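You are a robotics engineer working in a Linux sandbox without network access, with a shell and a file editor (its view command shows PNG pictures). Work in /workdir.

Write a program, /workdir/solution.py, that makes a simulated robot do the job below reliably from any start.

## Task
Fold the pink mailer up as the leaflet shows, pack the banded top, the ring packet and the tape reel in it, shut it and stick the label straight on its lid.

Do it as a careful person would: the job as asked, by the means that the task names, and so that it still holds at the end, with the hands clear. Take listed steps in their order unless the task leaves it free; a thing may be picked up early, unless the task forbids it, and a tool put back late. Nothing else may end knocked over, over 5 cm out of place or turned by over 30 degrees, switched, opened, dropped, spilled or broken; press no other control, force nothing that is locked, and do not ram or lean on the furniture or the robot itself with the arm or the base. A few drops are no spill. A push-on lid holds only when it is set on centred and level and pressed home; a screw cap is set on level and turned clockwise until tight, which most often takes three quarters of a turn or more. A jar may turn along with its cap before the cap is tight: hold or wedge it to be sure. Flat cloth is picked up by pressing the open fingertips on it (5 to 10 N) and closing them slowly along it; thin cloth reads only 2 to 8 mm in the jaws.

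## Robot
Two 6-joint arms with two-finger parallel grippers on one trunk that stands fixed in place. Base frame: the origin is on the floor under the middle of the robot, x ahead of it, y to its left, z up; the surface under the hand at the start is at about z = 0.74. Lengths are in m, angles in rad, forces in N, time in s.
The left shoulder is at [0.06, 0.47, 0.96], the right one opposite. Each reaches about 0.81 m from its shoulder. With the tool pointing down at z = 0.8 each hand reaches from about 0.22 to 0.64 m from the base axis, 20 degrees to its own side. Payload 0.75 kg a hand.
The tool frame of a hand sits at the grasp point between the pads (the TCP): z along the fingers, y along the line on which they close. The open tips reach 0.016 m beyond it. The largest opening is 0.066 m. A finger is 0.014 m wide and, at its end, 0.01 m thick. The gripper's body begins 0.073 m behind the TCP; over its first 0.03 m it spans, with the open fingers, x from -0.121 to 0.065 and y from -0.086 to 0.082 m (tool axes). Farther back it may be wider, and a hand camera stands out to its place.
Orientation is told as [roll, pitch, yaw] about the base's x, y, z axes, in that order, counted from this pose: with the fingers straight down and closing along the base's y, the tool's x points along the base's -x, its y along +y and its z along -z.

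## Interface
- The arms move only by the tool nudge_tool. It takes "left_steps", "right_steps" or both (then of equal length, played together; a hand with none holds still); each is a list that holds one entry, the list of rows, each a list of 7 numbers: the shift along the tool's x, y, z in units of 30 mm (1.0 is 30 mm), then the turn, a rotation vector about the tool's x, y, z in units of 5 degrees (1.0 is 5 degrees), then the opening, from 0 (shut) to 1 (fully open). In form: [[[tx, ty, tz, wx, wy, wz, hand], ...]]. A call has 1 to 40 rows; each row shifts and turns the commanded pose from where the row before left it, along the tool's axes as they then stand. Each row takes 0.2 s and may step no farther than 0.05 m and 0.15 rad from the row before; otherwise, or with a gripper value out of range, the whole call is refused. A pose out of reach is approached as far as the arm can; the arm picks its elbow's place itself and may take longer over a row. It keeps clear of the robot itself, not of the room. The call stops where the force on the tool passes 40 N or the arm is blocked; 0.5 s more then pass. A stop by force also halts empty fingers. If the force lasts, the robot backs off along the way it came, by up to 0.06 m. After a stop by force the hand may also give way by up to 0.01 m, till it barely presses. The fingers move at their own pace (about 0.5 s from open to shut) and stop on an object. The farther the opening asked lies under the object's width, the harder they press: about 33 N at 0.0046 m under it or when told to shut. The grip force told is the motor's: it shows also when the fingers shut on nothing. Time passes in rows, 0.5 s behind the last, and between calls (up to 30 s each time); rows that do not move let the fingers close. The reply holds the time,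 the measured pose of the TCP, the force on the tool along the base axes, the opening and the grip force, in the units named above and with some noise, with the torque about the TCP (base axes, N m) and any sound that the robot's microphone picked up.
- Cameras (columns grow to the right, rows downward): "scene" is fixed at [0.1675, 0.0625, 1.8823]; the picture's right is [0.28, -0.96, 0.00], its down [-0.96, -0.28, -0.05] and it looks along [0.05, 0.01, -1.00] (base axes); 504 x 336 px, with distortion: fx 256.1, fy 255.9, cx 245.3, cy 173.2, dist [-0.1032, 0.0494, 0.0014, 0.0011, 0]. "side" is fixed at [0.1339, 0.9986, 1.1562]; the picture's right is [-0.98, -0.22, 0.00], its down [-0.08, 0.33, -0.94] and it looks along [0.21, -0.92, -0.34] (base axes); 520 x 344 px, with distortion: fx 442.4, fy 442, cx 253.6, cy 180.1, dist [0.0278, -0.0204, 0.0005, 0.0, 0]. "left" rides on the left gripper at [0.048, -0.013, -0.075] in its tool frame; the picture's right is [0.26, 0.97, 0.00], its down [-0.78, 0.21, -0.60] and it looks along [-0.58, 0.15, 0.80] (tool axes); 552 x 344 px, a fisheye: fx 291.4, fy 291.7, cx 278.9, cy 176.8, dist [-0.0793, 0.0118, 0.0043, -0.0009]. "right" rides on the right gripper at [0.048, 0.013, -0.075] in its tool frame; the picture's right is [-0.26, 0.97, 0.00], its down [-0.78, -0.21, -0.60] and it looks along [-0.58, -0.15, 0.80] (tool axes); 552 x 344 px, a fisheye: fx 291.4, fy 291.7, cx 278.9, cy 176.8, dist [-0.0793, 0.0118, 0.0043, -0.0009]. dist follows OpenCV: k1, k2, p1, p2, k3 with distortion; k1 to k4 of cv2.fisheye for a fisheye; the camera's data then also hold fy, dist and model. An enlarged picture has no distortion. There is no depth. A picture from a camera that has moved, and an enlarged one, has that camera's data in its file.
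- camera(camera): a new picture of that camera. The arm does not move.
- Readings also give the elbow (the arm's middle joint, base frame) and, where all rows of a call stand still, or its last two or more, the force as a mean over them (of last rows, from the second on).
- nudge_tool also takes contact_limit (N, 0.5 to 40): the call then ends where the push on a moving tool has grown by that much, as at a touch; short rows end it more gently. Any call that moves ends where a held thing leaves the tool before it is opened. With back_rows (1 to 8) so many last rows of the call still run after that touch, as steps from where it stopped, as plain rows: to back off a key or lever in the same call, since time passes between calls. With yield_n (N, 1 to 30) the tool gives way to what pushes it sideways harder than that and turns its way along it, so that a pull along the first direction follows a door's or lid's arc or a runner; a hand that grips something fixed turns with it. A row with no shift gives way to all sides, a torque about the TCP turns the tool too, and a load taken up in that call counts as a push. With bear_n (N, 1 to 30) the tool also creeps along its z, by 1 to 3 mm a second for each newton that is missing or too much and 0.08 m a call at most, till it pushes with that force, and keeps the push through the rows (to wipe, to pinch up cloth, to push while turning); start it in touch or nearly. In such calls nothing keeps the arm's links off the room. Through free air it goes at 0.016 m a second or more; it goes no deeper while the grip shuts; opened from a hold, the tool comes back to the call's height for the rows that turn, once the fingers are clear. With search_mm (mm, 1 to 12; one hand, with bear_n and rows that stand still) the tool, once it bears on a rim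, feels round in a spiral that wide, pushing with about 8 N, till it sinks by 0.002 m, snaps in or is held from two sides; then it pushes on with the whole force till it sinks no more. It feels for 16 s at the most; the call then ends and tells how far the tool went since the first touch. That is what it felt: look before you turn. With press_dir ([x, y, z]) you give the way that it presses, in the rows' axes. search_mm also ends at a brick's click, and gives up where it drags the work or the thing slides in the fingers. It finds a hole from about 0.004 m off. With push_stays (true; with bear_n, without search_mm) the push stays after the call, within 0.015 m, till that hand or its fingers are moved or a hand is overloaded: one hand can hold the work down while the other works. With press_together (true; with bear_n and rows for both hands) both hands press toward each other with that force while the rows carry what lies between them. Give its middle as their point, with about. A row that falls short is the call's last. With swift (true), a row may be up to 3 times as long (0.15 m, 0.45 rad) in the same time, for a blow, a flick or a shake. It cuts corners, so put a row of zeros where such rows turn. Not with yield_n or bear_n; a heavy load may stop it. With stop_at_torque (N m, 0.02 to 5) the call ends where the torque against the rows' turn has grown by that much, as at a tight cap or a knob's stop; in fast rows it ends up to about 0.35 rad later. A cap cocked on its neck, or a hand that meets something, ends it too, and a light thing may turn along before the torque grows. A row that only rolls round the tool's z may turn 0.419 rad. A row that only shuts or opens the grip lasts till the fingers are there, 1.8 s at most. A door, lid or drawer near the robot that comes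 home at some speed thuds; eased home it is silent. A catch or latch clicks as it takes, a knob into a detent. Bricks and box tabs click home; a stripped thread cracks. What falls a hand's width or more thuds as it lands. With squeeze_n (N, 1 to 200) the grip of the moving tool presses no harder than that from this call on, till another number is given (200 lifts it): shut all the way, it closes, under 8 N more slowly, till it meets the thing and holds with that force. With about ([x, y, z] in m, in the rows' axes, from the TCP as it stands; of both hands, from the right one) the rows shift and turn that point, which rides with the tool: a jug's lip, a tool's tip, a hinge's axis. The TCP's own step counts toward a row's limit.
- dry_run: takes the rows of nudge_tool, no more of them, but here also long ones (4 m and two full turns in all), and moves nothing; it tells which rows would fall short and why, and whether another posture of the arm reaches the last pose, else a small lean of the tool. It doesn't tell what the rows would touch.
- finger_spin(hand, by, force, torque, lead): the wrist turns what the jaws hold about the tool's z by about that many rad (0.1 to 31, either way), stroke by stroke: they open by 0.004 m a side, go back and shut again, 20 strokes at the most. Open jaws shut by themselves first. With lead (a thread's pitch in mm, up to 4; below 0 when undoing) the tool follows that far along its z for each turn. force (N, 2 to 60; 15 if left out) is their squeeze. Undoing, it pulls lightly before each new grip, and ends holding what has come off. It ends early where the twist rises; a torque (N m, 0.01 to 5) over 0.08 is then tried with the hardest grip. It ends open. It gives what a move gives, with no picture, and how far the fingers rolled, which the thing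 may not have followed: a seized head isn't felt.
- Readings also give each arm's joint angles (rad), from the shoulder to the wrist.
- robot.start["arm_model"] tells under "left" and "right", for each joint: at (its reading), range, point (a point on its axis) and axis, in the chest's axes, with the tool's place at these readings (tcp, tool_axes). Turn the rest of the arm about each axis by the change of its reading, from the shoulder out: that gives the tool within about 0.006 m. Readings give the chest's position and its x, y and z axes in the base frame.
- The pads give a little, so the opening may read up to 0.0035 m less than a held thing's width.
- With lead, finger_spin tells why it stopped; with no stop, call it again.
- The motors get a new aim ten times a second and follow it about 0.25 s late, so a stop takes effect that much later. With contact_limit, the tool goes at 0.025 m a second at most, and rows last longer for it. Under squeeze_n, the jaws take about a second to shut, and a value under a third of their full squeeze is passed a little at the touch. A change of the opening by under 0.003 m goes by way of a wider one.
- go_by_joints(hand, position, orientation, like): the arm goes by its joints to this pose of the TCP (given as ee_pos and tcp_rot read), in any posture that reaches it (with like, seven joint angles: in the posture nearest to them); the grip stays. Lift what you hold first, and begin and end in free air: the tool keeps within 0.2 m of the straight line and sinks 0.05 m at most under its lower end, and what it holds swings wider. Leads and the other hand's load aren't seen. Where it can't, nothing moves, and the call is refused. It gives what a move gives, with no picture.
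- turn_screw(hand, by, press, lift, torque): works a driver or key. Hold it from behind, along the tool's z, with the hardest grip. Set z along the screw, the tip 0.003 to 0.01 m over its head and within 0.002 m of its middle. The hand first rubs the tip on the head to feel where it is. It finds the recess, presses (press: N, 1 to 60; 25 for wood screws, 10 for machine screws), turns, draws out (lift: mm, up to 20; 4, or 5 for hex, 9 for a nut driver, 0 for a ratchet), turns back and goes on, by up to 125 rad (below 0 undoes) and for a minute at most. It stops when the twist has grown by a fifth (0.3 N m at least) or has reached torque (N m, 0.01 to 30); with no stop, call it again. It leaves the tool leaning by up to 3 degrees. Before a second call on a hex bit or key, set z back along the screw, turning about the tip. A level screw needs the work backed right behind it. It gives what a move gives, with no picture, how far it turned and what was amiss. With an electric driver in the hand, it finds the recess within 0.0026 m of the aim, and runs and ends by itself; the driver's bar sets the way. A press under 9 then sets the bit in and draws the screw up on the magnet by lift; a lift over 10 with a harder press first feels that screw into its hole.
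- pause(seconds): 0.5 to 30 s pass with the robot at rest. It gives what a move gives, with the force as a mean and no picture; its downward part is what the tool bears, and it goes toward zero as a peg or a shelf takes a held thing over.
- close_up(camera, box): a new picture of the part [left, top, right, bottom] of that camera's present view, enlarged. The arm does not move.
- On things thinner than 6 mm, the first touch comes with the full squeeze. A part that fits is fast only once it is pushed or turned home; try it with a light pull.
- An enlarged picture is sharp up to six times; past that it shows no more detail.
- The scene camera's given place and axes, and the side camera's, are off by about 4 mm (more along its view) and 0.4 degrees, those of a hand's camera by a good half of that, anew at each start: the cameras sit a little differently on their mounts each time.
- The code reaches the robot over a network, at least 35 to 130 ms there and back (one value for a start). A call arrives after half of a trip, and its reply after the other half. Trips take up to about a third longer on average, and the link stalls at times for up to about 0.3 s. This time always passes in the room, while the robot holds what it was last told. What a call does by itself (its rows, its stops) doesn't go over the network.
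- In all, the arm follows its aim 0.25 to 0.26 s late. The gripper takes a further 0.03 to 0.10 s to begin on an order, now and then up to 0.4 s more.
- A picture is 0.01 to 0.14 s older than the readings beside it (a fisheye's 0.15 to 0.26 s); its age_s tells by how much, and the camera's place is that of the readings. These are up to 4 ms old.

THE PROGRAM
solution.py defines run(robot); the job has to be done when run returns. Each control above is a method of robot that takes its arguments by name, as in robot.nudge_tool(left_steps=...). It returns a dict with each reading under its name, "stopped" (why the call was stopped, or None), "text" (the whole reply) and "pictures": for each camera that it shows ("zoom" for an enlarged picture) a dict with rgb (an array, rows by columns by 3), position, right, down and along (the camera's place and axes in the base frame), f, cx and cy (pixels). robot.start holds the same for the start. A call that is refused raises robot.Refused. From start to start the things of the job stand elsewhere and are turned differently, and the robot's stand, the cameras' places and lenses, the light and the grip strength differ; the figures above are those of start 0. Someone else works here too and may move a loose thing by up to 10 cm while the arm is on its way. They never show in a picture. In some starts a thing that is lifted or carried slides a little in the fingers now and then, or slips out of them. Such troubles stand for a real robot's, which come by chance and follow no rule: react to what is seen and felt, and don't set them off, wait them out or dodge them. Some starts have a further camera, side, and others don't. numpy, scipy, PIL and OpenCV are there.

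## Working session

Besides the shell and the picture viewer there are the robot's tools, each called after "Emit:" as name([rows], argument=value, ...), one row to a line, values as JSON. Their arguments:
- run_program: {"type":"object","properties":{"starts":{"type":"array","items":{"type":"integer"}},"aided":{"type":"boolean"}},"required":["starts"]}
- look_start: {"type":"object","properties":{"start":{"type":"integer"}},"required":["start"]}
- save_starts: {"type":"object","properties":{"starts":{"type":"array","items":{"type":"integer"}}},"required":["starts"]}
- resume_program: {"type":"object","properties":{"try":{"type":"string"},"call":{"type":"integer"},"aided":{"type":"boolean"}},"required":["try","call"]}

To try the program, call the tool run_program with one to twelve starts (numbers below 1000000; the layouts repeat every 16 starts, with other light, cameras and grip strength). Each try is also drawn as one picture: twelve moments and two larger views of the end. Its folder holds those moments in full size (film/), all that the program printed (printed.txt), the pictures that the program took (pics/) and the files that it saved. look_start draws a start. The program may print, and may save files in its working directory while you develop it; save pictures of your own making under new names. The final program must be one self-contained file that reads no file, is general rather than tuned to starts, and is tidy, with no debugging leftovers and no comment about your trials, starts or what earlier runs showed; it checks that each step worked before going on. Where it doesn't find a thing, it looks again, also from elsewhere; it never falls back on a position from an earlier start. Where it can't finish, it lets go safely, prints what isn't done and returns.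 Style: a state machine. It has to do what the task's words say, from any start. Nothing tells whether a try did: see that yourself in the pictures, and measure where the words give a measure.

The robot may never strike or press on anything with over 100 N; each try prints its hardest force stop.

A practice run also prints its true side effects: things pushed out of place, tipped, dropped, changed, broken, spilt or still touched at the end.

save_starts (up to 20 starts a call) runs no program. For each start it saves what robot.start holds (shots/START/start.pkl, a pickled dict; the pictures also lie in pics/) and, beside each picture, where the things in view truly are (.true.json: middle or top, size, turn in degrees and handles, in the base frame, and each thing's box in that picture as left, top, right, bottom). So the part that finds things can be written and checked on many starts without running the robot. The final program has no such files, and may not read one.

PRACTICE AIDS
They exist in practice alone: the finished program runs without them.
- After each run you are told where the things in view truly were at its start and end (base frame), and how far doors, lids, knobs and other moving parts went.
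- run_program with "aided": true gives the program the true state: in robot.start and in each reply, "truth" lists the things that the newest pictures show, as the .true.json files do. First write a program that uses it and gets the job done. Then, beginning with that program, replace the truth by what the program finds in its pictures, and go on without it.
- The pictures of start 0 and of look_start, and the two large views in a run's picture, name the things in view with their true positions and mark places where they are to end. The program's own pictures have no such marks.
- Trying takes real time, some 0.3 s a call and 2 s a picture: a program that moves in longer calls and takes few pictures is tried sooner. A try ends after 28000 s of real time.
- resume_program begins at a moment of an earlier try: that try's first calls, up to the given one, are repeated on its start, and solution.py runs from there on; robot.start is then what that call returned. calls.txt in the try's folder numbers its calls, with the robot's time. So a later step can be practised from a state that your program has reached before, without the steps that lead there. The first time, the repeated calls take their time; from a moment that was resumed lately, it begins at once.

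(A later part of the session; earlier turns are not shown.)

```bash
cd /workdir && diff <(sed -n '/def push_ear/,/def stand_flap/p' old095/c_work.py) <(sed -n '/def push_ear/,/def stand_flap/p' src/c_work.py); for d in runs/095_start{35,36,40,43,46,33,47} runs/101_start{60,64,65,67}; do echo "## $d"; grep "spread_ears\|stand_flap" $d/trace.txt | awk '{c[NR]=$0} END{for(i=5;i<=11;i++) print c[i]}' | sed 's/ R(.*) w66 |/ |/; s/ RBE.*|/ |/' | cut -c1-150; done
```

```text
22c22
<         self.go(hand, dict(p=vec(52, 0, 18), force=-4 * EX, speed=0.05))
---
>         self.go(hand, dict(p=vec(52, 3, 18), force=-4 * EX, speed=0.05))
25,27c25,27
<             self.go(hand, dict(grip=0.82, rows=4), dict(rows=8))
<             self.folds.update({hand + " front ear": 84, hand + " back ear": 84})
<         self.go(hand, dict(grip=0.55, force=0 * EZ), dict(p=vec(115, 0, 24), speed=0.05), dict(p=vec(170, -20, 100)), free=True)
---
>             self.go(hand, dict(grip=0.88, rows=4), dict(rows=8))
>             self.folds.update({hand + " front ear": 88, hand + " back ear": 88})
>         self.go(hand, dict(grip=0.05, force=0 * EZ, rows=10), dict(p=vec(115, 0, 24), speed=0.04), dict(p=vec(170, -20, 100)), free=True)
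## runs/095_start35
169 t366 spread_ears<fold_ears: L(-123,0,21) e(-1,0,-1) F(-3,-5,4) w41 | LBE64 LFE73 LI13 LT7 | box(0,-6,2) y-0.7 t0 
170 t368 spread_ears<fold_ears: L(-51,0,18) e(1,0,0) F(-8,-5,4) w41 | B73 F72 LBE141 LFE151 | box(0,-6,2) y-0.7 t0 
171 t376 spread_ears<fold_ears: L(-49,-1,18) e(3,-1,0) F(-5,-3,2) w54 | B70 F64 LBE149 LFE160 | box(0,-6,2) y-0.7 t0 
172 t379 spread_ears<fold_ears: L(-170,-19,99) e(0,1,-1) F(4,5,-5) w36 | LBE87 LFE94 LI13 LT7 | box(0,-6,2) y-0.7 t0 
195 t426 stand_flap<raise_side: L(-83,-24,132) e(1,-2,-1) F(-11,-10,-2) w2 | LFE94 LO86 | box(0,-6,7) y-0.9 t4 
196 t429 stand_flap<raise_side: L(-153,-22,110) e(1,0,0) F(6,8,-3) w33 | LFE94 LI15 LO42 LT8 | box(0,-6,1) y-0.9 t0 
197 t430 stand_flap<raise_side: L(-180,-24,152) e(-2,-2,-3) F(2,1,-6) w33 | LI15 LO41 LT8 | box(0,-6,1) y-0.9 t0 
## runs/095_start36
163 t358 spread_ears<fold_ears: L(-123,-2,21) e(-1,-2,-1) F(-3,-4,4) w41 | LBE63 LFE73 LI9 LT11 | box(-2,-2,2) y0.6 t0 
164 t360 spread_ears<fold_ears: L(-49,-2,19) e(3,-2,1) F(-7,-5,4) w41 | B75 F74 LBE140 LFE152 | box(-2,-2,2) y0.6 t0 
165 t364 spread_ears<fold_ears: L(-50,0,19) e(2,0,1) F(-1,-1,1) w54 | B68 F67 LBE145 LFE157 | box(-2,-2,2) y0.6 t0 
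166 t367 spread_ears<fold_ears: L(-169,-19,99) e(1,1,-1) F(4,5,-5) w37 | LBE82 LFE89 LI9 LT11 | box(-2,-2,2) y0.6 t0 
189 t413 stand_flap<raise_side: L(-86,-21,132) e(-2,1,-1) F(-11,-9,-1) w2 | LFE89 LO84 LT4 | box(-2,-2,5) y0.3 t3 
190 t416 stand_flap<raise_side: L(-154,-23,109) e(-1,-1,-1) F(6,7,-3) w33 | LFE89 LI10 LO42 LT12 | box(-2,-2,2) y0.3 t0 
191 t417 stand_flap<raise_side: L(-179,-24,154) e(0,0,-1) F(5,5,-4) w33 | B83 LI10 LT12 | box(-2,-2,2) y0.3 t0 
## runs/095_start40
189 t380 spread_ears<fold_ears: L(-124,-2,21) e(-2,-2,-1) F(-3,-4,4) w41 R(142,-2,5) e(-1,0,-1) F(1,-2,20) w65 | LBE62 LFE73 LI8 LT11 | box(-4,-3,2) y
190 t382 spread_ears<fold_ears: L(-51,0,18) e(1,0,0) F(-7,-5,3) w41 R(142,-2,5) e(-1,0,-1) F(1,-1,20) w65 | B74 F72 LBE140 LFE151 | box(-4,-3,2) y-0.0
191 t390 spread_ears<fold_ears: L(-49,0,17) e(3,0,-1) F(-5,-1,2) w54 R(142,-2,5) e(-1,0,-1) F(1,-2,19) w65 | B72 F63 LBE148 LFE160 | box(-4,-3,2) y-0.
192 t394 spread_ears<fold_ears: L(-168,-21,98) e(2,-1,-2) F(3,5,-6) w36 R(142,-2,5) e(-1,0,-1) F(2,-2,19) w65 | LBE86 LFE94 LI8 LT11 | box(-4,-3,2) y-
215 t444 stand_flap<raise_side: L(-82,-24,130) e(2,-2,-3) F(-9,-10,0) w3 | LFE94 LO83 LT3 | box(-4,-2,9) y-0.0 t5 
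216 t447 stand_flap<raise_side: L(-154,-22,111) e(-1,0,1) F(7,9,-2) w33 | LFE94 LI11 LO40 LT14 | box(-4,-2,1) y-0.0 t0 
217 t448 stand_flap<raise_side: L(-180,-24,157) e(-1,-2,1) F(4,5,-3) w33 | F84 LI11 LT14 | box(-4,-2,1) y-0.0 t0 
## runs/095_start43
171 t371 spread_ears<fold_ears: L(-124,-2,20) e(-2,-2,-2) F(-4,-4,4) w41 | LBE63 LFE73 LI8 LT11 | box(-1,-3,1) y0.7 t0 
172 t373 spread_ears<fold_ears: L(-50,-2,18) e(2,-2,0) F(-8,-4,4) w41 | B74 F73 LBE142 LFE151 | box(-1,-3,2) y0.7 t0 
173 t376 spread_ears<fold_ears: L(-48,-1,18) e(4,-1,0) F(-6,-3,3) w54 | B70 F66 LBE149 LFE159 | box(-1,-3,1) y0.7 t0 
174 t380 spread_ears<fold_ears: L(-170,-20,99) e(0,0,-1) F(4,6,-6) w36 | LBE82 LFE89 LI8 LT11 | box(-1,-3,2) y0.7 t0 
197 t426 stand_flap<raise_side: L(-84,-21,131) e(0,1,-2) F(-10,-7,-1) w2 | LFE89 LO85 LT5 | box(-2,-2,6) y-0.5 t3 
198 t429 stand_flap<raise_side: L(-154,-20,110) e(0,2,0) F(6,9,-3) w33 | LFE89 LI10 LO41 LT14 | box(-2,-2,1) y-0.5 t0 
199 t430 stand_flap<raise_side: L(-178,-20,155) e(0,1,-1) F(6,8,-2) w33 | B84 LI10 LT14 | box(-2,-2,1) y-0.5 t0 
## runs/095_start46
179 t390 spread_ears<fold_ears: L(-123,-2,21) e(-1,-2,-1) F(-2,-3,3) w41 | LBE65 LFE72 LI6 LT14 | box(0,-1,1) y-0.3 t0 
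180 t392 spread_ears<fold_ears: L(-51,-1,20) e(1,-1,2) F(-5,-4,4) w41 | B74 F72 LBE138 LFE151 | box(0,-1,2) y-0.3 t0 
181 t400 spread_ears<fold_ears: L(-48,0,20) e(4,0,2) F(-4,-2,2) w54 | B70 F65 LBE146 LFE159 | box(0,-1,2) y-0.3 t0 
182 t403 spread_ears<fold_ears: L(-171,-21,100) e(-1,-1,0) F(2,5,-4) w36 | LBE85 LFE93 LI6 LT14 | box(0,-1,1) y-0.3 t0 
205 t451 stand_flap<raise_side: L(-87,-22,131) e(-3,0,-2) F(-7,-6,0) w2 | LFE93 LO84 LT7 | box(1,-1,5) y-0.6 t2 
206 t454 stand_flap<raise_side: L(-154,-22,111) e(-1,0,1) F(3,7,-2) w33 | LFE93 LI7 LO42 LT16 | box(0,-1,2) y-0.6 t0 
207 t455 stand_flap<raise_side: L(-178,-20,157) e(1,2,1) F(1,0,-5) w33 | B84 LI7 LT16 | box(0,-1,2) y-0.6 t0 
## runs/095_start33
226 t474 spread_ears<fold_ears: L(-122,-2,22) e(0,-2,0) F(-2,-3,4) w41 | LBE63 LFE69 LI7 LT12 | box(6,-1,1) y-0.6 t0 
227 t476 spread_ears<fold_ears: L(-50,-1,19) e(2,-1,1) F(-6,-3,4) w41 | B73 F78 LBE138 LFE149 | box(6,-1,3) y-0.6 t1 
228 t480 spread_ears<fold_ears: L(-51,-1,18) e(1,-1,0) F(-1,-1,1) w54 | B66 F69 LBE142 LFE155 | box(6,-1,1) y-0.6 t0 
229 t483 spread_ears<fold_ears: L(-170,-21,99) e(0,-1,-1) F(3,6,-5) w36 | LBE79 LFE87 LI7 LT12 | box(6,-1,1) y-0.6 t0 
252 t530 stand_flap<raise_side: L(-86,-21,131) e(-2,1,-2) F(-9,-6,-1) w2 | LFE88 LO82 LT7 | box(5,-1,7) y-0.9 t4 
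253 t533 stand_flap<raise_side: L(-154,-20,110) e(-1,2,0) F(4,7,-2) w34 | LFE87 LI9 LO40 LT16 | box(5,-2,2) y-0.9 t0 
254 t534 stand_flap<raise_side: L(-179,-18,155) e(1,2,0) F(1,1,-6) w34 | F84 LI9 LT16 | box(5,-2,2) y-0.9 t0 
## runs/095_start47
161 t359 spread_ears<fold_ears: L(-123,-1,22) e(-1,-1,0) F(-2,-4,3) w41 | LBE63 LFE73 LI10 LT11 | box(-1,5,2) y0.3 t0 
162 t361 spread_ears<fold_ears: L(-51,-2,19) e(1,-2,1) F(-6,-3,3) w41 | B74 F71 LBE138 LFE152 | box(-1,5,2) y0.3 t0 
163 t364 spread_ears<fold_ears: L(-51,0,19) e(1,0,1) F(-1,-1,-1) w54 | B68 F66 LBE142 LFE158 | box(-1,5,2) y0.3 t0 
164 t368 spread_ears<fold_ears: L(-170,-19,99) e(0,1,-1) F(2,6,-6) w36 | LBE80 LFE89 LI10 LT11 | box(-1,5,2) y0.3 t0 
187 t415 stand_flap<raise_side: L(-87,-21,132) e(-3,1,-1) F(-7,-7,0) w2 | LFE89 LO82 LT6 | box(0,2,7) y0.1 t4 
188 t418 stand_flap<raise_side: L(-153,-21,109) e(0,1,-1) F(3,7,-2) w33 | LFE89 LI12 LO41 LT12 | box(0,2,2) y0.1 t0 
189 t419 stand_flap<raise_side: L(-177,-20,155) e(1,1,1) F(1,2,-5) w33 | F83 LI12 LT12 | box(0,2,2) y0.1 t0 
## runs/101_start60
208 t456 spread_ears<fold_ears: L(-121,-2,20) e(1,-2,-2) F(-4,-4,4) w41 | LBE64 LFE71 LI19 | box(-3,2,2) y0.8 t0 
209 t458 spread_ears<fold_ears: L(-51,0,18) e(1,-3,0) F(-8,-4,4) w41 | B74 F72 LBE142 LFE147 | box(-3,2,2) y0.8 t1 
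210 t462 spread_ears<fold_ears: L(-51,0,17) e(1,-3,-1) F(-2,-2,2) w58 | B67 F67 LBE148 LFE158 | box(-3,2,2) y0.8 t0 
211 t468 spread_ears<fold_ears: L(-170,-20,99) e(0,0,-1) F(3,6,-5) w3 | LBE76 LFE77 LI19 | box(-3,2,2) y0.8 t0 
234 t521 stand_flap<raise_side: L(-83,-22,133) e(0,0,0) F(-10,-8,-1) w3 | LFE87 LI7 LO82 LT-4 | box(-3,3,12) y0.7 t7 
235 t524 stand_flap<raise_side: L(-154,-22,110) e(0,0,0) F(5,8,-4) w33 | LFE88 LI21 LO42 | box(-4,2,1) y0.7 t0 
236 t525 stand_flap<raise_side: L(-178,-23,155) e(1,-1,0) F(3,6,-3) w33 | B79 LI21 | box(-4,2,1) y0.7 t0 
## runs/101_start64
166 t372 spread_ears<fold_ears: L(-124,0,22) e(-2,0,0) F(-3,-4,3) w41 | LBE63 LFE72 LI18 | box(-3,6,2) y-0.3 t0 
167 t374 spread_ears<fold_ears: L(-52,2,18) e(0,-1,0) F(-7,-5,5) w41 | B72 F74 LBE142 LFE148 | box(-3,6,2) y-0.3 t0 
168 t378 spread_ears<fold_ears: L(-48,1,18) e(4,-2,0) F(-6,-5,3) w57 | B66 F63 LBE150 LFE160 | box(-3,6,2) y-0.3 t0 
169 t383 spread_ears<fold_ears: L(-169,-22,97) e(1,-2,-3) F(4,5,-5) w4 | LBE78 LFE71 LI18 | box(-3,6,2) y-0.3 t0 
192 t433 stand_flap<raise_side: L(-83,-23,132) e(1,-1,-1) F(-6,-5,0) w2 | LFE88 LI7 LW6 LO84 LT-4 | box(-4,5,10) y0.0 t6 
193 t436 stand_flap<raise_side: L(-153,-22,111) e(0,0,1) F(6,7,-3) w33 | LFE88 LI21 LW6 LO42 | box(-4,5,2) y0.0 t0 
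194 t438 stand_flap<raise_side: L(-178,-24,155) e(0,-2,-1) F(2,3,-4) w33 | B81 LI21 LW6 | box(-4,5,2) y0.0 t0 
## runs/101_start65
177 t374 spread_ears<fold_ears: L(-123,-1,24) e(-1,-1,2) F(-3,-5,4) w41 R(142,-1,7) e(-1,0,1) F(4,-5,23) w65 | LBE62 LFE66 LI17 LT3 | box(6,-2,2) y-0.
178 t376 spread_ears<fold_ears: L(-52,2,18) e(0,-1,0) F(-7,-4,5) w41 R(142,-1,7) e(-1,0,1) F(3,-6,24) w65 | B74 F73 LBE140 LFE144 | box(6,-2,2) y-0.2 
179 t380 spread_ears<fold_ears: L(-52,2,17) e(0,-1,-1) F(-1,-1,0) w57 R(142,-1,7) e(-1,0,1) F(5,-4,22) w65 | B67 F69 LBE146 LFE155 | box(6,-2,2) y-0.2
180 t385 spread_ears<fold_ears: L(-172,-18,101) e(-2,2,1) F(3,5,-5) w4 R(142,-1,7) e(-1,0,1) F(3,-3,24) w65 | LBE76 LFE75 LI17 LT3 | box(6,-2,2) y-0.2
203 t434 stand_flap<raise_side: L(-84,-21,133) e(0,1,0) F(-8,-7,-1) w2 R(142,-1,6) e(-2,1,0) F(2,-2,22) w65 | LFE88 LI6 LO84 | box(6,0,6) y-1.3 t3 
204 t437 stand_flap<raise_side: L(-153,-21,111) e(0,1,1) F(5,8,-4) w33 R(142,-1,6) e(-2,1,0) F(1,-3,21) w65 | LFE86 LI18 LO42 LT4 | box(6,-1,2) y-1.3 
205 t438 stand_flap<raise_side: L(-178,-18,157) e(0,3,1) F(0,1,-5) w33 R(142,-1,6) e(-2,1,0) F(2,-3,22) w65 | F79 LI18 LT4 | box(6,-1,2) y-1.3 t0 
## runs/101_start67
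156 t354 spread_ears<fold_ears: L(-122,-1,22) e(0,-1,0) F(-4,-6,3) w41 | LBE63 LFE72 LI17 | box(0,-7,2) y-0.1 t0 
157 t356 spread_ears<fold_ears: L(-51,1,18) e(1,-2,0) F(-7,-5,4) w41 | B72 F73 LBE141 LFE149 | box(0,-7,2) y-0.1 t0 
158 t360 spread_ears<fold_ears: L(-49,1,18) e(3,-2,0) F(-6,-3,3) w58 | B68 F63 LBE150 LFE160 | box(0,-7,2) y-0.1 t0 
159 t365 spread_ears<fold_ears: L(-169,-19,101) e(1,1,1) F(4,5,-5) w3 | LBE82 LFE79 LI17 | box(0,-7,2) y-0.1 t0 
182 t414 stand_flap<raise_side: L(-85,-22,132) e(-1,0,-1) F(-9,-8,0) w2 | LFE88 LI6 LO86 | box(0,-6,5) y-1.1 t2 
183 t417 stand_flap<raise_side: L(-154,-23,110) e(-1,-1,-1) F(5,7,-2) w33 | LFE88 LI20 LO41 LT4 | box(0,-7,2) y-0.1 t0 
184 t418 stand_flap<raise_side: L(-179,-23,153) e(-1,0,-1) F(4,6,-2) w33 | B83 LI20 LT4 | box(0,-7,2) y-0.1 t0 
```

```bash
cd /workdir && for s in 66 61 67; do echo "## $s"; awk '/== .* shut/{p=1} /== .* stick_label/{exit} p' runs/101_start$s/notes.txt | head -12 | cut -c1-170; grep "tuck_in" runs/101_start$s/trace.txt | head -12 | sed 's/LBE[0-9]* //; s/LFE[0-9]* //; s/LI[0-9]* //; s/LO[0-9]* //; s/LT[0-9]* //' | cut -c1-200; done; ls runs/101_start66 | grep png; ls runs/101_start61 | grep png;  ls runs/101_start63 | grep "png\|_in\|pick"
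```

```text
## 66
== [439] t964 shut
  [441] look (-2,0,0) 0.81 B84 || LBE89 LFE89 LI88 LW93 LO90 LT91 Tk52 | box(2,-2,1) y-0.5 t0
  [444] ASIDE (1,6,0) 0.85 B82 F84 Lid7 Tk50 || LBE89 LFE89 LI88 LW93 LO90 LT91 Lid4 Tk52 | box(9,-3,1) y-0.6 t0
== [456] t1002 press_home
  [459] look (-8,6,-4) 0.89 B91 Lid52 Tk82 || LBE89 LFE89 LI90 LW92 LO90 LT90 Tk44 | box(2,-3,1) y1.0 t0
  [462] ASIDE (1,8,1) 0.95 B91 F84 Lid49 Tk45 || LBE89 LFE89 LI90 LW92 LO90 LT90 Lid49 Tk44 | box(10,-3,1) y-0.0 t0
  [462] TROUBLE Trouble('the lid has sprung open') press_home:245
      L(-184,-3,240) e(1,1,1) F(-1,-3,0) w66 | LBE89 LFE89 LI90 LW92 LO90 LT90 Lid49 Tk44 | box(2,-4,1) y1.0 t0
== [468] t1020 shut
  [469] look (-1,1,1) 0.90 B91 || LBE89 LFE89 LI90 LW92 LO90 LT90 Tk44 | box(3,-2,1) y0.1 t0
  [472] ASIDE (1,6,0) 0.95 B91 F84 Lid49 Tk45 || LBE89 LFE89 LI90 LW92 LO90 LT90 Lid49 Tk44 | box(10,-3,1) y0.1 t0
== [485] t1055 press_home
446 t977 >tuck_in<shut: R(157,73,106) e(-285,130,-185) F(3,-7,3) w66 | B84 F83 Lid4 RBE89 RFE89 RI88 RW90 RO90 RT91 Tk52 | box(2,-3,1) y-0.5 t0 
447 t980 tuck_in<shut: R(54,69,30) e(-1,-2,-1) F(5,-8,5) w0 | B84 F83 Lid4 RBE89 RFE89 RI88 RW90 RO90 RT91 | box(2,-3,1) y-0.5 t0 
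448 t981 tuck_in<shut: R(53,72,30) e(-2,1,0) F(6,-9,5) w0 | B84 F83 Lid4 RBE89 RFE89 RI88 RW90 RO90 RT91 | box(2,-3,1) y-0.5 t0 
449 t982 tuck_in<shut: R(54,70,32) e(-1,-1,1) F(-7,9,-7) w0 | B84 F83 Lid4 RBE89 RFE89 RI88 RW90 RO90 RT91 | box(2,-3,1) y-0.5 t0 
450 t982 tuck_in<shut: R(55,63,32) e(0,0,2) F(-5,10,-7) w0 | B84 F83 Lid4 RBE89 RFE89 RI88 RW90 RO90 RT91 | box(2,-3,1) y-0.5 t0 
451 t984 >tuck_in<shut: R(55,63,32) e(0,0,2) F(-5,9,-7) w0 | B84 F83 Lid4 RBE89 RFE89 RI88 RW90 RO90 RT91 Tk52 | box(2,-4,1) y-0.5 t0 
452 t986 tuck_in<shut: L(45,65,226) e(0,0,0) F(-10,-7,-2) w66 R(54,63,33) e(-1,0,3) F(-4,7,-6) w0 | B84 F83 Lid4 RBE89 RFE89 RI88 RW90 RO90 RT91 Tk52 | box(2,-4,1) y-0.5 t0 
453 t992 tuck_in<shut: L(51,-17,108) e(6,1,12) F(-2,-1,16) w49 R(55,63,34) e(0,0,3) F(-4,5,-5) w0 | B91 F83 Lid50 RBE89 RFE89 RI90 RW90 RO90 RT90 Tk100 | box(4,-2,1) y-0.5 t0 
454 t997 tuck_in<shut: L(42,-29,90) e(-3,4,-1) F(-2,1,16) w65 R(54,63,35) e(-1,0,4) F(-2,5,-4) w0 | B91 F83 Lid85 RBE89 RFE89 RI90 RW90 RO90 RT90 Tk26 | box(0,-3,1) y-0.5 t0 
455 t1000 tuck_in<shut: L(-121,-35,170) e(-1,1,0) F(6,7,-2) w66 R(54,63,35) e(-1,0,5) F(-2,5,-3) w0 | B91 LW92 Lid49 RBE89 RFE89 RI90 RW90 RO90 RT90 | box(-4,-11,1) y-2.5 t0 
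456 t1002 tuck_in<shut: L(-122,-36,170) e(-2,0,0) F(5,6,-2) w66 R(155,72,101) e(0,0,1) F(-4,9,-6) w0 | LW92 Lid49 RBE89 RI90 RW90 RO90 RT90 Tk44 | box(-4,-11,1) y-2.5 t0 
474 t1030 >tuck_in<shut: R(157,73,106) e(-294,102,-186) F(4,-7,3) w0 | B91 F83 Lid49 RBE89 RFE89 RI90 RW90 RO90 RT90 Tk44 | box(3,-3,1) y0.1 t0 
## 61
== [420] t855 shut
  [422] look (-1,0,1) 0.90 B83 || LBE89 LFE89 LI87 LW95 LO90 LT93 RW91 Tk51 | box(-2,1,1) y-0.7 t0
  [425] ASIDE (0,4,0) 0.89 B83 F85 Lid6 Tk51 || LBE89 LFE89 LI87 LW95 LO90 LT93 Lid4 Tk51 | box(3,1,1) y-0.6 t0
  [435] STOP tuck_in<shut stopped in row 26 (left hand): the held thing left the tool; the commanded pose is now the measured one
== [439] t894 press_home
  [442] look (-6,5,-3) 0.95 B90 Lid95 Tk82 || LBE89 LFE89 LI87 LW93 LO90 LT93 RT85 | box(-1,0,1) y-0.1 t0
  [445] ASIDE (0,2,0) 0.97 B89 F85 Lid95 Tk82 || B91 LBE89 LFE89 LI87 LW93 LO90 LT93 Lid92 | box(1,0,1) y-0.1 t0
  [455] ASIDE (0,3,0) 0.97 B89 F86 Lid97 Tk82 || B91 LBE89 LFE89 LI87 LW93 LO90 LT93 Lid92 | box(1,1,1) y0.0 t0
427 t867 >tuck_in<shut: R(157,73,106) e(-279,136,-186) F(3,-8,2) w66 | B84 F84 Lid4 RBE89 RFE89 RI94 RW91 RO90 RT86 Tk51 | box(-2,1,1) y-0.7 t0 
428 t870 tuck_in<shut: R(56,69,30) e(1,-2,0) F(6,-7,4) w0 | B84 F84 Lid4 RBE89 RFE89 RI94 RW91 RO90 RT86 | box(-2,1,1) y-0.7 t0 
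429 t870 tuck_in<shut: R(54,71,30) e(-1,1,-1) F(5,-8,5) w0 | B84 F84 Lid4 RBE89 RFE89 RI94 RW91 RO90 RT86 | box(-2,1,1) y-0.7 t0 
430 t871 tuck_in<shut: R(54,64,33) e(-1,1,2) F(-6,11,-7) w0 | B84 F84 Lid4 RBE89 RFE89 RI94 RW91 RO90 RT86 | box(-2,1,1) y-0.7 t0 
431 t873 >tuck_in<shut: R(54,63,33) e(-1,1,2) F(-6,11,-7) w0 | B84 F84 Lid4 RBE89 RFE89 RI94 RW91 RO90 RT86 Tk51 | box(-2,0,1) y-0.7 t0 
432 t875 tuck_in<shut: L(46,67,223) e(1,1,-2) F(-9,-6,-1) w66 R(54,64,33) e(-1,1,2) F(-6,9,-6) w0 | B84 F84 Lid4 RBE89 RFE89 RI94 RW91 RO90 RT86 Tk51 | box(-2,0,1) y-0.7 t0 
433 t876 tuck_in<shut: L(46,69,227) e(1,3,1) F(3,4,-3) w66 R(54,64,33) e(-1,1,2) F(-5,9,-6) w0 | B84 F84 Lid4 RBE89 RFE89 RI94 RW91 RO90 RT86 Tk51 | box(-2,0,1) y-0.7 t0 
434 t876 tuck_in<shut: L(45,66,226) e(0,0,0) F(11,10,2) w66 R(54,64,33) e(-1,1,2) F(-5,8,-5) w0 | B84 F84 Lid4 RBE89 RFE89 RI94 RW91 RO90 RT86 Tk51 | box(-2,0,1) y-0.7 t0 
435 t883 tuck_in<shut: L(49,-18,101) e(4,0,5) F(2,2,2) w51 R(54,62,34) e(-1,0,4) F(1,0,0) w0 | B91 F84 Lid54 RBE89 RFE89 RI94 RW91 RO90 RT85 Tk111 | box(-1,-2,1) y-1.7 t0 
436 t884 tuck_in<shut: L(46,-18,96) e(1,1,0) F(4,2,7) w48 R(54,62,34) e(-1,0,3) F(3,-4,-1) w0 | B91 F84 Lid60 RBE89 RFE89 RI94 RW91 RO90 RT85 Tk117 | box(-3,-2,1) y-2.7 t0 
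437 t888 tuck_in<shut: L(41,-26,88) e(-4,7,-2) F(-2,0,14) w65 R(53,63,35) e(-2,0,5) F(2,-3,-2) w0 | B91 F84 Lid92 RBE89 RFE89 RI95 RW91 RO90 RT85 Tk88 | box(-6,-3,1) y-2.7 t0 
438 t891 tuck_in<shut: L(-120,-38,169) e(0,-2,-1) F(5,6,-2) w66 R(53,63,36) e(-2,1,5) F(2,-4,0) w0 | B91 Lid92 RBE89 RFE89 RI95 RW91 RO90 RT85 Tk88 | box(-7,-5,1) y-2.7 t0 
## 67
== [375] t791 shut
  [377] look (-1,0,0) 0.94 B82 || LBE89 LFE89 LI88 LW92 LO90 LT91 Tk51 | box(-1,-5,1) y-0.8 t0
  [380] ASIDE (3,-3,-1) 0.87 B82 F82 Lid6 Tk51 || F83 LBE89 LFE89 LI88 LW92 LO90 LT91 Lid4 Tk51 | box(-4,-8,1) y-0.2 t0
  [387] STOP tuck_in<shut stopped in row 26 (left hand): the held thing left the tool; the commanded pose is now the measured one
== [391] t827 press_home
  [394] look (-2,5,-1) 0.92 B88 Lid95 Tk82 || LBE89 LFE89 LI88 LW92 LO90 LT91 RT89 | box(-1,-6,1) y-0.7 t0
  [397] ASIDE (2,-4,0) 0.98 B88 F82 Lid95 Tk82 || B89 LBE89 LFE89 LI88 LW92 LO90 LT91 Lid94 Tk85 | box(-5,-8,1) y-0.4 t0
  [404] ASIDE (0,-4,0) 0.97 B88 F82 Lid97 Tk82 || B89 LBE89 LFE89 LI88 LW92 LO90 LT91 Lid94 Tk85 | box(-5,-8,1) y-0.4 t0
382 t804 >tuck_in<shut: R(157,73,106) e(-294,123,-185) F(3,-6,3) w66 | B83 Lid4 RBE89 RFE89 RI89 RW90 RO90 RT90 Tk51 | box(-1,-8,1) y-0.8 t0 
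383 t806 tuck_in<shut: R(55,70,30) e(0,-1,0) F(5,-7,3) w0 | B83 F83 Lid4 RBE89 RFE89 RI89 RW90 RO90 RT90 | box(-1,-8,1) y-0.8 t0 
384 t807 tuck_in<shut: R(55,63,30) e(0,0,0) F(-5,10,-6) w0 | B83 F83 Lid4 RBE89 RFE89 RI89 RW90 RO90 RT90 | box(-1,-8,1) y-0.8 t0 
385 t808 >tuck_in<shut: R(55,63,31) e(0,0,1) F(-6,10,-7) w0 | B83 F83 Lid4 RBE89 RFE89 RI89 RW90 RO90 RT90 Tk51 | box(-1,-8,1) y-0.8 t0 
386 t810 tuck_in<shut: L(45,67,225) e(0,0,0) F(-9,-8,-2) w66 R(55,63,32) e(0,0,1) F(-4,8,-7) w0 | B83 F83 Lid4 RBE89 RFE89 RI89 RW90 RO90 RT90 Tk51 | box(-1,-8,1) y-0.8 t0 
387 t817 tuck_in<shut: L(50,-19,101) e(5,0,5) F(3,1,0) w51 R(55,63,33) e(0,0,2) F(1,0,0) w0 | B88 F83 Lid60 RBE89 RFE89 RI90 RW90 RO90 RT89 Tk106 | box(1,-8,1) y-1.8 t0 
388 t818 tuck_in<shut: L(47,-21,97) e(2,-3,1) F(-2,-3,6) w45 R(55,63,33) e(0,0,2) F(-2,4,-1) w0 | B89 F83 Lid66 RBE89 RFE89 RI90 RW90 RO90 RT89 Tk107 | box(0,-8,1) y-1.8 t0 
389 t822 tuck_in<shut: L(40,-27,88) e(-5,5,-2) F(-1,2,17) w65 R(55,63,33) e(0,0,3) F(-2,3,-2) w0 | B89 F83 Lid94 RBE89 RFE89 RI90 RW90 RO90 RT89 Tk85 | box(-5,-8,1) y-1.8 t0 
390 t825 tuck_in<shut: L(-122,-36,168) e(-2,0,-2) F(5,8,-1) w66 R(54,62,33) e(-1,-1,2) F(-2,2,-2) w0 | B89 Lid94 RBE89 RFE89 RI90 RW90 RO90 RT89 Tk85 | box(-6,-9,1) y-1.8 t0 
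391 t827 tuck_in<shut: L(-123,-37,168) e(-3,-1,-2) F(6,7,-2) w66 R(156,72,99) e(1,0,-2) F(-3,9,-5) w0 | LW92 RBE89 RI90 RW90 RO90 RT89 | box(-6,-9,1) y-1.8 t0 
film.png
s239_trouble_scene.png
s241_trouble_side.png
s463_trouble_scene.png
s464_trouble_side.png
s492_trouble_scene.png
s493_trouble_side.png
s521_trouble_scene.png
s522_trouble_side.png
s547_trouble_scene.png
s548_trouble_side.png
s553_end_scene.png
s554_end_side.png
film.png
s206_trouble_scene.png
s208_trouble_side.png
s463_trouble_scene.png
s464_trouble_side.png
s475_trouble_scene.png
s476_trouble_side.png
s487_trouble_scene.png
s488_trouble_side.png
s499_trouble_scene.png
s500_trouble_side.png
s505_end_scene.png
s506_end_side.png
film.png
s077_trouble_scene.png
s079_trouble_side.png
s270_trouble_scene.png
s271_trouble_side.png
s301_trouble_scene.png
s302_trouble_side.png
s380_trouble_scene.png
s381_trouble_side.png
s406_trouble_scene.png
s407_trouble_side.png
s429_trouble_scene.png
s430_trouble_side.png
s452_trouble_scene.png
s453_trouble_side.png
s460_end_scene.png
s461_end_side.png
v368_pick.pkl
v371_pick.pkl
v394_pick.pkl
v397_pick.pkl
v418_pick.pkl
v421_pick.pkl
v441_pick.pkl
v444_pick.pkl
```

```bash
cd /workdir && sed -n 330,490p src/a_base.py; cat src/a_goods.py
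```

```text
    def at(self, P):
        return np.asarray(P, float) * MM @ self.R.T + self.origin

    def local(self, P):
        return (np.asarray(P) - self.origin) @ self.R / MM


# ---------------------------------------------------------------- the mailer as hinged panels

def panel_table():
    """name: (parent, a point of the crease, the way out from it, outline), all as they lie in the flat blank."""
    def both(half):
        return half + [(-u, v) for u, v in half[::-1] if u]

    ear = [(80, 51.7), (120, 51.7), (124, 56), (124, 104), (99.3, 118.3), (80, 119.6)]
    table = {
        "floor": (None, None, None, both([(83.2, -49), (83.2, 49)])),
        "front": ("floor", (0, -49), (0, -1), both(BLANK_HALF[0] + [(80, -49)])),
        "back": ("floor", (0, 49), (0, 1), both([(80, 49), (80, 122.2)])),
        "lid": ("back", (0, 122.2), (0, 1), both([(72.5, 122.2), (72.5, 217.3)])),
        "tuck": ("lid", (0, 217.3), (0, 1), both([(67, 217.3)] + BLANK_HALF[-1][1:-1]))}
    for side, s in SIGN.items():
        for name, parent, u, outline in (
                ("front ear", "front", 80, [(u, -v) for u, v in ear[::-1]]),
                ("back ear", "back", 80, ear),
                ("wing", "lid", 72.5, [(72.5, 125)] + BLANK_HALF[-2][1:-1] + [(72.5, 210.2)]),
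                ("outer", "floor", 83.2, [(83.2, -50.4), (156.2, -50.4), (156.2, 50.4), (83.2, 50.4)]),
                ("top", side + " outer", 156.2, [(156.2, -46.3), (163, -46.3), (163, 46.3), (156.2, 46.3)]),
                ("inner", side + " top", 163, [(163, -46.3), (232.8, -43), (232.8, 43), (163, 46.3)])):
            table[side + " " + name] = (parent, (s * u, 0), (s, 0), [(s * u, v) for u, v in outline[::s]])
    return table


PANELS = panel_table()


def panel_frames(folds):
    """For each panel, the turn and shift that take it from the flat blank to where these folds (degrees) put it."""
    frames = {"floor": (np.eye(3), np.zeros(3))}
    for name, (parent, crease, out, _) in PANELS.items():
        if parent:
            R0, t0 = frames[parent]
            R, c = turn(vec(out[1], -out[0], 0) * np.radians(folds.get(name, 0))), vec(*crease, CARD / 2)
            frames[name] = R0 @ R, R0 @ (c - R @ c) + t0
    return frames


def panel_rims(step=5):
    """Points round each panel's outline, the directions along it, and the panels they belong to."""
    points, along, owner = [], [], []
    for i, (_, _, _, outline) in enumerate(PANELS.values()):
        corners = np.array(outline, float)
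        for a, b in zip(corners, np.roll(corners, -1, 0)):
            n = int(np.ceil(np.linalg.norm(b - a) / step))
            points += [a + (b - a) * t for t in np.arange(n) / n]
            along += [(b - a) / n] * n
            owner += [i] * n
    return np.array(points), np.array(along), np.array(owner)


RIM, RIM_STEP, RIM_OWNER = panel_rims()


def rim_points(place, folds, eye, shift=0.0):
    """The rims of the faces that the mailer turns toward an eye, in the base frame."""
    frames = panel_frames(folds)
    R, t = (np.array([frames[name][k] for name in PANELS]) for k in (0, 1))
    upper = ((place.local(eye) - t) * R[:, :, 2]).sum(1) > CARD / 2
    flat = np.c_[RIM + shift * RIM_STEP, CARD * upper[RIM_OWNER]]
    return place.at(np.einsum("nij,nj->ni", R[RIM_OWNER], flat) + t[RIM_OWNER])


def silhouette(view, place, folds):
    q = np.round(np.clip(view.project(rim_points(place, folds, view.t)), -2000, 2000) * 16).astype(np.int32)
    mask = np.zeros(view.light.shape, np.uint8)
    for i in range(len(PANELS)):
        cv2.fillPoly(mask, [q[RIM_OWNER == i]], 1, shift=4)
    return mask


def likeness(view, place, folds):
    """How much pink the mailer's silhouette covers, less the bright background that it covers."""
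    return float(view.evidence[silhouette(view, place, folds) > 0].sum())


def boundary(view, place, folds):
    """The pixels of the rim points, their outward normals, and which of them lie on the silhouette's edge."""
    mask, P = silhouette(view, place, folds).astype(np.float32), rim_points(place, folds, view.t, 0.5)
    q = view.project(P)
    along = view.project(rim_points(place, folds, view.t, 0.7)) - q
    normal = unit(np.c_[along[:, 1], -along[:, 0]])
    ahead, behind = (view.sample(mask, q + s * 3 * normal) for s in (1, -1))
    return q, normal * np.sign(behind - ahead)[:, None], (np.abs(behind - ahead) > 0.9) & view.inside(q)


def agreement(view, place, folds):
    """The share of the silhouette's edge, of what is not hidden, that has pink inside it and none outside."""
    q, normal, edge = boundary(view, place, folds)
    step = 5 * MM * view.data["f"] / np.linalg.norm(view.t - place.origin)
    inner, outer = (np.round(view.sample(view.evidence, q[edge] + s * step * normal[edge])) for s in (-1, 1))
    good, bad = (inner > 0) & (outer < 0), (inner < 0) | (outer > 0)
    return good.sum() / (good.sum() + bad.sum() + 5)


def find_mailer(view, place, folds):
    """The place, within 0.15 m and 45 degrees of a given one, where the mailer's silhouette covers the pink best."""
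    evidence = cv2.resize(view.evidence, None, fx=0.5, fy=0.5, interpolation=cv2.INTER_AREA)
    middle = place.at((0, 0, 40))
    pixels = (view.project(middle + 0.01 * np.array([EX, EY])) - view.project(middle)) / 0.01 / 2
    reach = int(0.15 * np.linalg.norm(pixels[0]))
    evidence = cv2.copyMakeBorder(evidence, *[reach] * 4, cv2.BORDER_CONSTANT, value=0)
    best = (-np.inf,)
    for yaw in place.x[2] + np.radians(np.arange(-45, 46, 3)):
        mask = silhouette(view, Place(*place.x[:2], yaw), folds).astype(np.float32)
        score = cv2.matchTemplate(evidence, cv2.resize(mask, None, fx=0.5, fy=0.5, interpolation=cv2.INTER_AREA), cv2.TM_CCORR)
        _, top, _, at = cv2.minMaxLoc(score)
        best = max(best, (top, *(place.x[:2] + np.linalg.solve(pixels.T, vec(*at) - reach)), yaw))
    return Place(*best[1:])


def fit_mailer(view, place, folds, loose, reaches):
    """Fit the place and the folds named in `loose`, each within its span, to the pink edges in a view.
    Gives both, and how uncertain each loose fold is."""
    def model(x):
        return Place(*x[:3]), {**folds, **dict(zip(loose, x[3:]))}

    x = guess = np.r_[place.x, [folds[name] for name in loose]]
    prior = np.r_[0.01, 0.01, 0.08, [20] * len(loose)]
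    bounds = np.array([(-np.inf, np.inf)] * 3 + [(low - 1, high + 1) for low, high in loose.values()]).T
    for reach in reaches:
        q, normal, edge = boundary(view, *model(x))
        shift, seen = view.pink_edges(q, normal, reach)
        seen &= edge
        found, normal = (q + normal * shift[:, None])[seen], normal[seen]

        def misfit(y):
            return np.r_[((view.project(rim_points(*model(y), view.t, 0.5)[seen]) - found) * normal).sum(1),
                         (y - guess) / prior * 0.5]

        fit = least_squares(misfit, x, bounds=bounds, loss="cauchy", f_scale=max(reach / 5, 0.7), x_scale=prior, max_nfev=12)
        x = fit.x
    doubt = np.sqrt(np.diag(np.linalg.inv(fit.jac.T @ fit.jac + np.diag(0.01 / prior ** 2))))
    return *model(x), dict(zip(loose, doubt[3:]))


def measure_mailer(view, place, folds, spans):
    """The mailer's place near a given one, its folds with those in `spans` measured where they show, and how well it fits."""
    fitted = dict(folds)
    trust = 350 * (view.data["f"] * MM / np.linalg.norm(view.t - place.origin)) ** 2
    for reaches in ((20, 10, 5), (6, 4, 3)):
        for name, (low, high) in spans.items():
            believed = np.clip(fitted.get(name, 0), low, high)
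            fitted[name] = max([believed, *np.arange(low, high + 1, 3)],
                               key=lambda a: likeness(view, place, {**fitted, name: a}) + trust * (a == believed))
        place, fitted, doubt = fit_mailer(view, place, fitted, spans, reaches)
    return place, {**folds, **{name: fitted[name] for name in spans if doubt[name] < 5}}, agreement(view, place, fitted)


# ---------------------------------------------------------------- the goods and the label

BOARD = 0.009
GOODS = {"banded top": (115, 50, 17), "ring packet": (58, 42, 16), "tape reel": (50, 50, 16)}


class Plan:
    """A picture laid flat at some height, as lightness, redness and blueness relative to the table's."""

    def __init__(self, view, low, high, z, cell):
        self.xs, self.ys = (np.arange(a, b, cell) for a, b in zip(low, high))
        self.cell = cell / MM
        points = np.stack(np.meshgrid(self.xs, self.ys, [z], indexing="ij"), -1)[:, :, 0]
        q = view.project(points)
        self.seen = view.inside(q) & ((points - view.t) @ view.R[:, 2] > 0.02)
        r, g, b = np.log(cv2.GaussianBlur(view.rgb.astype(np.float32), (0, 0), 0.9) + 4).transpose(2, 0, 1)
        channels = (r + g + b) / 3, r - g, b - g
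        table = (view.light > 0.6 * np.percentile(view.light, 90)) & (np.abs(r - g - 0.04) < 0.12)
        self.light, self.red, self.blue = (view.sample(c - np.median(c[table]), q) for c in channels)

    def response(self, evidence, pattern):
        return cv2.filter2D((evidence * self.seen).astype(np.float32), -1, pattern.astype(np.float32),
                            borderType=cv2.BORDER_CONSTANT)

    def grid(self, reach, yaw=0.0):
        """The cells of a pattern in mm, along and across a direction."""
        steps = np.arange(-int(reach / self.cell), int(reach / self.cell) + 1) * self.cell
        x, y = np.meshgrid(steps, steps, indexing="ij")
        return x * np.cos(yaw) + y * np.sin(yaw), y * np.cos(yaw) - x * np.sin(yaw)

    def peak(self, score):
        i, j = np.unravel_index(score.argmax(), score.shape)
        return float(score[i, j]), self.xs[i], self.ys[j]

    def rectangle(self, evidence, length, width, gap=0):
        """The best (score, x, y, yaw) for a rectangle of evidence with none round it nor in a gap across its middle."""
        def attempt(yaw):
            along, across = np.abs(self.grid(np.hypot(length, width) / 2 + 10, yaw))
            out = np.maximum(along - length / 2, across - width / 2)
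            inside = ramp(-np.maximum(out, gap / 2 - along if gap else out), -self.cell / 2, self.cell / 2)
            return *self.peak(self.response(evidence, (inside - (1 - inside) * (out < 8)) / inside.sum())), yaw

        best = max(attempt(yaw) for yaw in np.radians(np.arange(0, 180, 8)))
        return max(attempt(best[3] + step) for step in np.radians(np.arange(-5, 5.1, 1)))

    def disc(self, evidence, diameter):
        """The best (score, x, y, 0) for a disc of evidence that is lighter than what is round it."""
        x, y = self.grid(diameter / 2 + 6)
        radius = np.hypot(x, y) + 1e-6
        rim, inside = ramp(np.abs(radius - diameter / 2), 2.5, 1), radius < diameter / 2 - 2
        slope = np.gradient(cv2.GaussianBlur(self.light, (0, 0), 1.2 / self.cell), self.cell)
        steep = np.hypot(*slope) + 0.01
        edge = -sum(self.response(s / steep, rim * d / radius / rim.sum()) for s, d in zip(slope, (x, y)))
        return *self.peak(edge * self.response(evidence, inside / inside.sum())), 0.0


def find_good(view, name, low, high, z, cell=0.002):
    """Where one of the goods lies between two corners, and its turn; None if it does not show."""
    plan, (length, width, _) = Plan(view, low, high, z, cell), GOODS[name]
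    if name == "banded top":
        gold = ramp(plan.blue, -0.09, -0.16) * ramp(plan.red, 0.24, 0.18) * ramp(plan.red, -0.12, -0.05)
        found = plan.rectangle(gold * ramp(plan.light, -1.2, -0.9), length, width, gap=42)
    elif name == "ring packet":
        found = plan.rectangle(ramp(plan.blue, 0.01, 0.05) * ramp(plan.red, -0.08, -0.18), length, width)
    else:
        white = ramp(plan.light, -0.4, -0.2) * ramp(np.abs(plan.red), 0.14, 0.09) * ramp(plan.blue, -0.12, -0.07)
        found = plan.disc(white, width)
    return vec(*found[1:]) if found[0] > 0.35 else None


def on_board(view, point):
    """Whether the green board shows at a point."""
    plan = Plan(view, point - 0.008, point + 0.008, TABLE + BOARD, MM)
    return (plan.red[plan.seen] < -0.18).sum() > 0.15 * plan.seen.sum()


def board_edge(plan):
    """The least y at which the green board shows."""
    green = cv2.erode(((plan.red < -0.18) & (plan.blue < 0) & plan.seen).astype(np.uint8), np.ones((3, 3), np.uint8))
    columns = np.flatnonzero(green[plan.xs < 0.5].sum(0) > 2)
    return plan.ys[columns[0] - 1] if len(columns) else np.inf


def footprint(name, spot):
    half = vec(*GOODS[name][:2]) * MM / 2
    return corners(-half, half, 0) @ rot_z(spot[2]).T + vec(*spot[:2], 0)


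def free_spot(plan, name, spot, others, least_y):
    """The level, empty place nearest to a thing at which it lies beyond `least_y` and there is room for the fingers."""
    radius = np.hypot(*GOODS[name][:2]) * MM / 2
    disc = np.hypot(*plan.grid(radius / MM + 8)) < radius / MM + 8
    green = plan.response(plan.red < -0.18, disc / disc.sum())
    bare = plan.response((np.abs(plan.red) < 0.1) & (np.abs(plan.blue) < 0.1), disc / disc.sum())
    x, y = np.meshgrid(plan.xs, plan.ys, indexing="ij")
    cost = np.hypot(x - spot[0], y - spot[1]) + 3 * (1 - np.maximum(green, bare))
    for other, at in others.items():
        cost += 5 * np.maximum(0, radius + np.hypot(*GOODS[other][:2]) * MM / 2 + 0.02 - np.hypot(x - at[0], y - at[1]))
    cost[(y < least_y + radius) | (y > 0.58) | (x < 0.28) | (x > 0.5)] = np.inf
    i, j = np.unravel_index(cost.argmin(), cost.shape)
    return vec(x[i, j], y[i, j], TABLE + 0.003 + BOARD * (green[i, j] > 0.1))


FEEDER_TOP = TABLE + 0.075
LABEL_PINCH = (17, -35)
LABEL_DROOP = np.radians(2)


def find_label(view, low, high, cell=0.002, yaws=np.arange(-42, 43, 6)):
    """The place of the label on its dark feeder, with v along it toward its top line; None if it does not show."""
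    plan = Plan(view, low, high, FEEDER_TOP, cell)
    bright = ramp(plan.light, -0.75, -0.3) - 0.5

    def attempt(yaw):
        v, u = plan.grid(125, yaw)
        label = ramp(np.maximum(np.abs(u) - 30, np.abs(v) - 42.5), plan.cell / 2, -plan.cell / 2)
        top = (np.abs(u) < 54) & (v > -12) & (v < 70)
        return *plan.peak(plan.response(bright, top * (2 * label - 1) / top.sum())), yaw

    best = max(attempt(yaw) for yaw in np.radians(yaws))
    best = max(attempt(best[3] + step) for step in np.radians(np.arange(-4, 4.1, 1)))
    return Place(*best[1:]) if best[0] > 0.38 else None


def label_outline():
    t = np.linspace(-0.9, 0.9, 25)
    sides = [(np.c_[30 * s + 0 * t, 42.5 * t], (s, 0)) for s in (1, -1)] + [(np.c_[30 * t, 42.5 * s + 0 * t], (0, s)) for s in (1, -1)]
    return np.concatenate([P for P, _ in sides]), np.concatenate([np.tile([*N, 0], (len(t), 1)) for _, N in sides])


def fit_label(view, place, centre, slope):
    """The label over the pink lid, near `centre` in the mailer's frame and rising by `slope` along u and v.
    Gives how far it is off along u and v (mm) and its turn, or None if it does not show."""
    P, N = label_outline()
    P = np.c_[P / np.sqrt(1 + slope ** 2), P / np.sqrt(1 + slope ** 2) @ slope]

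    def outline(x):
        return place.at(P @ rot_z(x[2]).T + centre + [x[0], x[1], 0])

    x = np.zeros(3)
    for reach in (24, 12, 6, 4):
        seen, edge, normal = view.match_outline(outline(x), -N @ (place.R @ rot_z(x[2])).T, reach)
        if seen.sum() < 30:
            return None
        fit = least_squares(lambda y: np.r_[((view.project(outline(y)[seen]) - edge) * normal).sum(1), y * [0.05, 0.05, 2]],
                            x, loss="cauchy", f_scale=reach / 6, x_scale=[1, 1, 0.02])
        x = fit.x
    return x if (np.abs(fit.fun[:-3]) < 1.5).sum() > 35 else None
```

```bash
cd /workdir && grep "tuck_in" runs/101_start66/trace.txt | sed -n 12,60p | grep " L(" | sed 's/LBE[0-9]* //; s/LFE[0-9]* //; s/LI[0-9]* //; s/LO[0-9]* //; s/LT[0-9]* //; s/RBE.*RT9[0-9]//' | cut -c1-200; cat mont.py; python mont.py 3 0.6 runs/101_start66/s464_trouble_side.png runs/101_start66/s493_trouble_side.png runs/101_start63/s381_trouble_side.png runs/101_start63/s380_trouble_scene.png runs/101_start61/s463_trouble_scene.png runs/101_start64/s2*_trouble_side.png; ls runs/101_start61/pics | tail -22
```

```text
480 t1037 >tuck_in<shut: L(13,-41,191) e(398,19,-100) F(-7,-4,0) w66 R(55,63,31) e(0,0,0) F(-5,9,-6) w0 | B91 F83 Lid49  Tk44 | box(3,-3,1) y0.1 t0 
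481 t1039 tuck_in<shut: L(44,-39,156) e(-1,-1,1) F(-8,-3,1) w66 R(54,62,32) e(-1,0,1) F(-6,8,-5) w0 | B91 F83 Lid49  Tk44 | box(3,-3,1) y0.1 t0 
482 t1045 tuck_in<shut: L(46,-22,95) e(1,-4,-1) F(2,1,5) w48 R(55,63,33) e(0,1,2) F(-4,7,-5) w0 | B91 F83 Lid78  Tk56 | box(4,0,1) y0.1 t0 
483 t1050 tuck_in<shut: L(41,-27,90) e(-4,5,0) F(-3,0,15) w65 R(55,63,33) e(0,0,2) F(-4,5,-4) w0 | B91 F83 Lid86  Tk24 | box(2,-2,1) y-0.9 t0 
484 t1053 tuck_in<shut: L(-120,-36,169) e(0,0,-1) F(5,7,-2) w66 R(55,63,33) e(0,0,2) F(-3,4,-5) w0 | B91 LW92 Lid52  | box(0,-10,1) y-3.9 t0 
485 t1055 tuck_in<shut: L(-121,-37,169) e(-1,-1,-1) F(5,8,-4) w66 R(155,73,101) e(0,0,0) F(-4,7,-5) w0 | LW92 Lid52  Tk42 | box(0,-10,1) y-3.9 t0 
509 t1090 >tuck_in<shut: L(13,-44,186) e(392,32,-105) F(-6,-3,0) w66 R(55,65,32) e(0,2,1) F(-6,7,-6) w0 | B91 F83 Lid52  Tk42 | box(2,-3,1) y-0.4 t0 
510 t1092 tuck_in<shut: L(46,-41,149) e(1,1,0) F(-7,-4,2) w66 R(55,65,32) e(0,2,2) F(-4,6,-5) w0 | B91 F83 Lid52  Tk42 | box(2,-3,1) y-0.4 t0 
511 t1098 tuck_in<shut: L(45,-21,96) e(0,-2,0) F(1,1,5) w47 R(55,65,33) e(0,2,2) F(-5,6,-5) w0 | B91 F83 Lid77  Tk54 | box(1,1,1) y1.6 t0 
512 t1103 tuck_in<shut: L(40,-26,90) e(-5,6,0) F(1,3,15) w65 R(55,65,34) e(0,2,3) F(-3,5,-5) w0 | B91 F83 Lid86  Tk24 | box(0,-1,1) y1.6 t0 
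513 t1106 tuck_in<shut: L(-120,-36,172) e(0,0,2) F(4,7,-1) w66 R(55,65,34) e(0,2,3) F(-3,4,-4) w0 | B91 LW92 Lid52  | box(-4,-9,1) y-2.4 t0 
514 t1109 tuck_in<shut: L(-121,-37,172) e(-1,-1,2) F(5,6,-2) w66 R(155,73,100) e(0,0,-1) F(-4,7,-6) w0 | LW92 Lid52  Tk42 | box(-4,-9,1) y-2.4 t0 
535 t1143 >tuck_in<shut: L(13,-44,185) e(385,42,-106) F(-6,-4,0) w66 R(55,62,31) e(0,0,0) F(-5,7,-6) w0 | B91 F83 Lid52  Tk42 | box(1,-4,1) y-0.1 t0 
536 t1145 tuck_in<shut: L(46,-42,149) e(1,0,0) F(-6,-4,1) w66 R(55,62,31) e(0,0,1) F(-5,6,-6) w0 | B91 F83 Lid52  Tk42 | box(1,-4,1) y-0.1 t0 
537 t1151 tuck_in<shut: L(46,-20,96) e(1,-2,0) F(0,1,4) w47 R(55,64,32) e(0,1,2) F(-3,5,-5) w0 | B91 F83 Lid78  Tk54 | box(2,0,1) y1.9 t0 
538 t1155 tuck_in<shut: L(41,-27,90) e(-4,6,0) F(-1,0,15) w65 R(56,64,33) e(1,1,2) F(-4,3,-4) w0 | B91 F83 Lid86  Tk25 | box(1,-1,1) y0.9 t0 
539 t1159 tuck_in<shut: L(-118,-35,169) e(2,1,-1) F(4,8,-3) w66 R(55,63,33) e(0,0,2) F(-2,3,-4) w0 | B91 LW92 Lid53  | box(-3,-9,1) y-2.1 t0 
540 t1161 tuck_in<shut: L(-119,-37,169) e(1,-1,-1) F(4,7,-2) w66 R(155,72,100) e(0,-1,0) F(-4,6,-5) w0 | LW92 Lid53  Tk42 | box(-3,-9,1) y-2.1 t0 
import cv2,numpy as np,sys,os
def mont(files,out,cols=3,scale=1.0):
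    L=[cv2.imread(f) if isinstance(f,str) else f for f in files]
    L=[cv2.resize(l,None,fx=scale,fy=scale,interpolation=cv2.INTER_CUBIC if scale>1 else cv2.INTER_AREA) for l in L]
    for l,f in zip(L,files):
        if isinstance(f,str):
            cv2.putText(l,os.path.basename(f)[:-4],(3,14),0,0.5,(0,0,0),3);cv2.putText(l,os.path.basename(f)[:-4],(3,14),0,0.5,(0,255,255),1)
    rows=[]
    W=max(l.shape[1] for l in L)
    for i in range(0,len(L),cols):
        r=L[i:i+cols]; H=max(l.shape[0] for l in r)
        o=np.zeros((H,W*cols,3),np.uint8)
        for j,l in enumerate(r): o[:l.shape[0],j*W:j*W+l.shape[1]]=l
        rows.append(o)
    cv2.imwrite(out,np.vstack(rows))
if __name__=='__main__':
    mont(sys.argv[3:],'/workdir/v/a.png',int(sys.argv[1]),float(sys.argv[2]))
536_zoom.json
536_zoom.png
539_right.json
539_right.png
540_zoom.json
540_zoom.png
541_zoom.json
541_zoom.png
546_zoom.json
546_zoom.png
548_zoom.json
548_zoom.png
551_right.json
551_right.png
552_zoom.json
552_zoom.png
553_zoom.json
553_zoom.png
558_zoom.json
558_zoom.png
559_zoom.json
559_zoom.png
```

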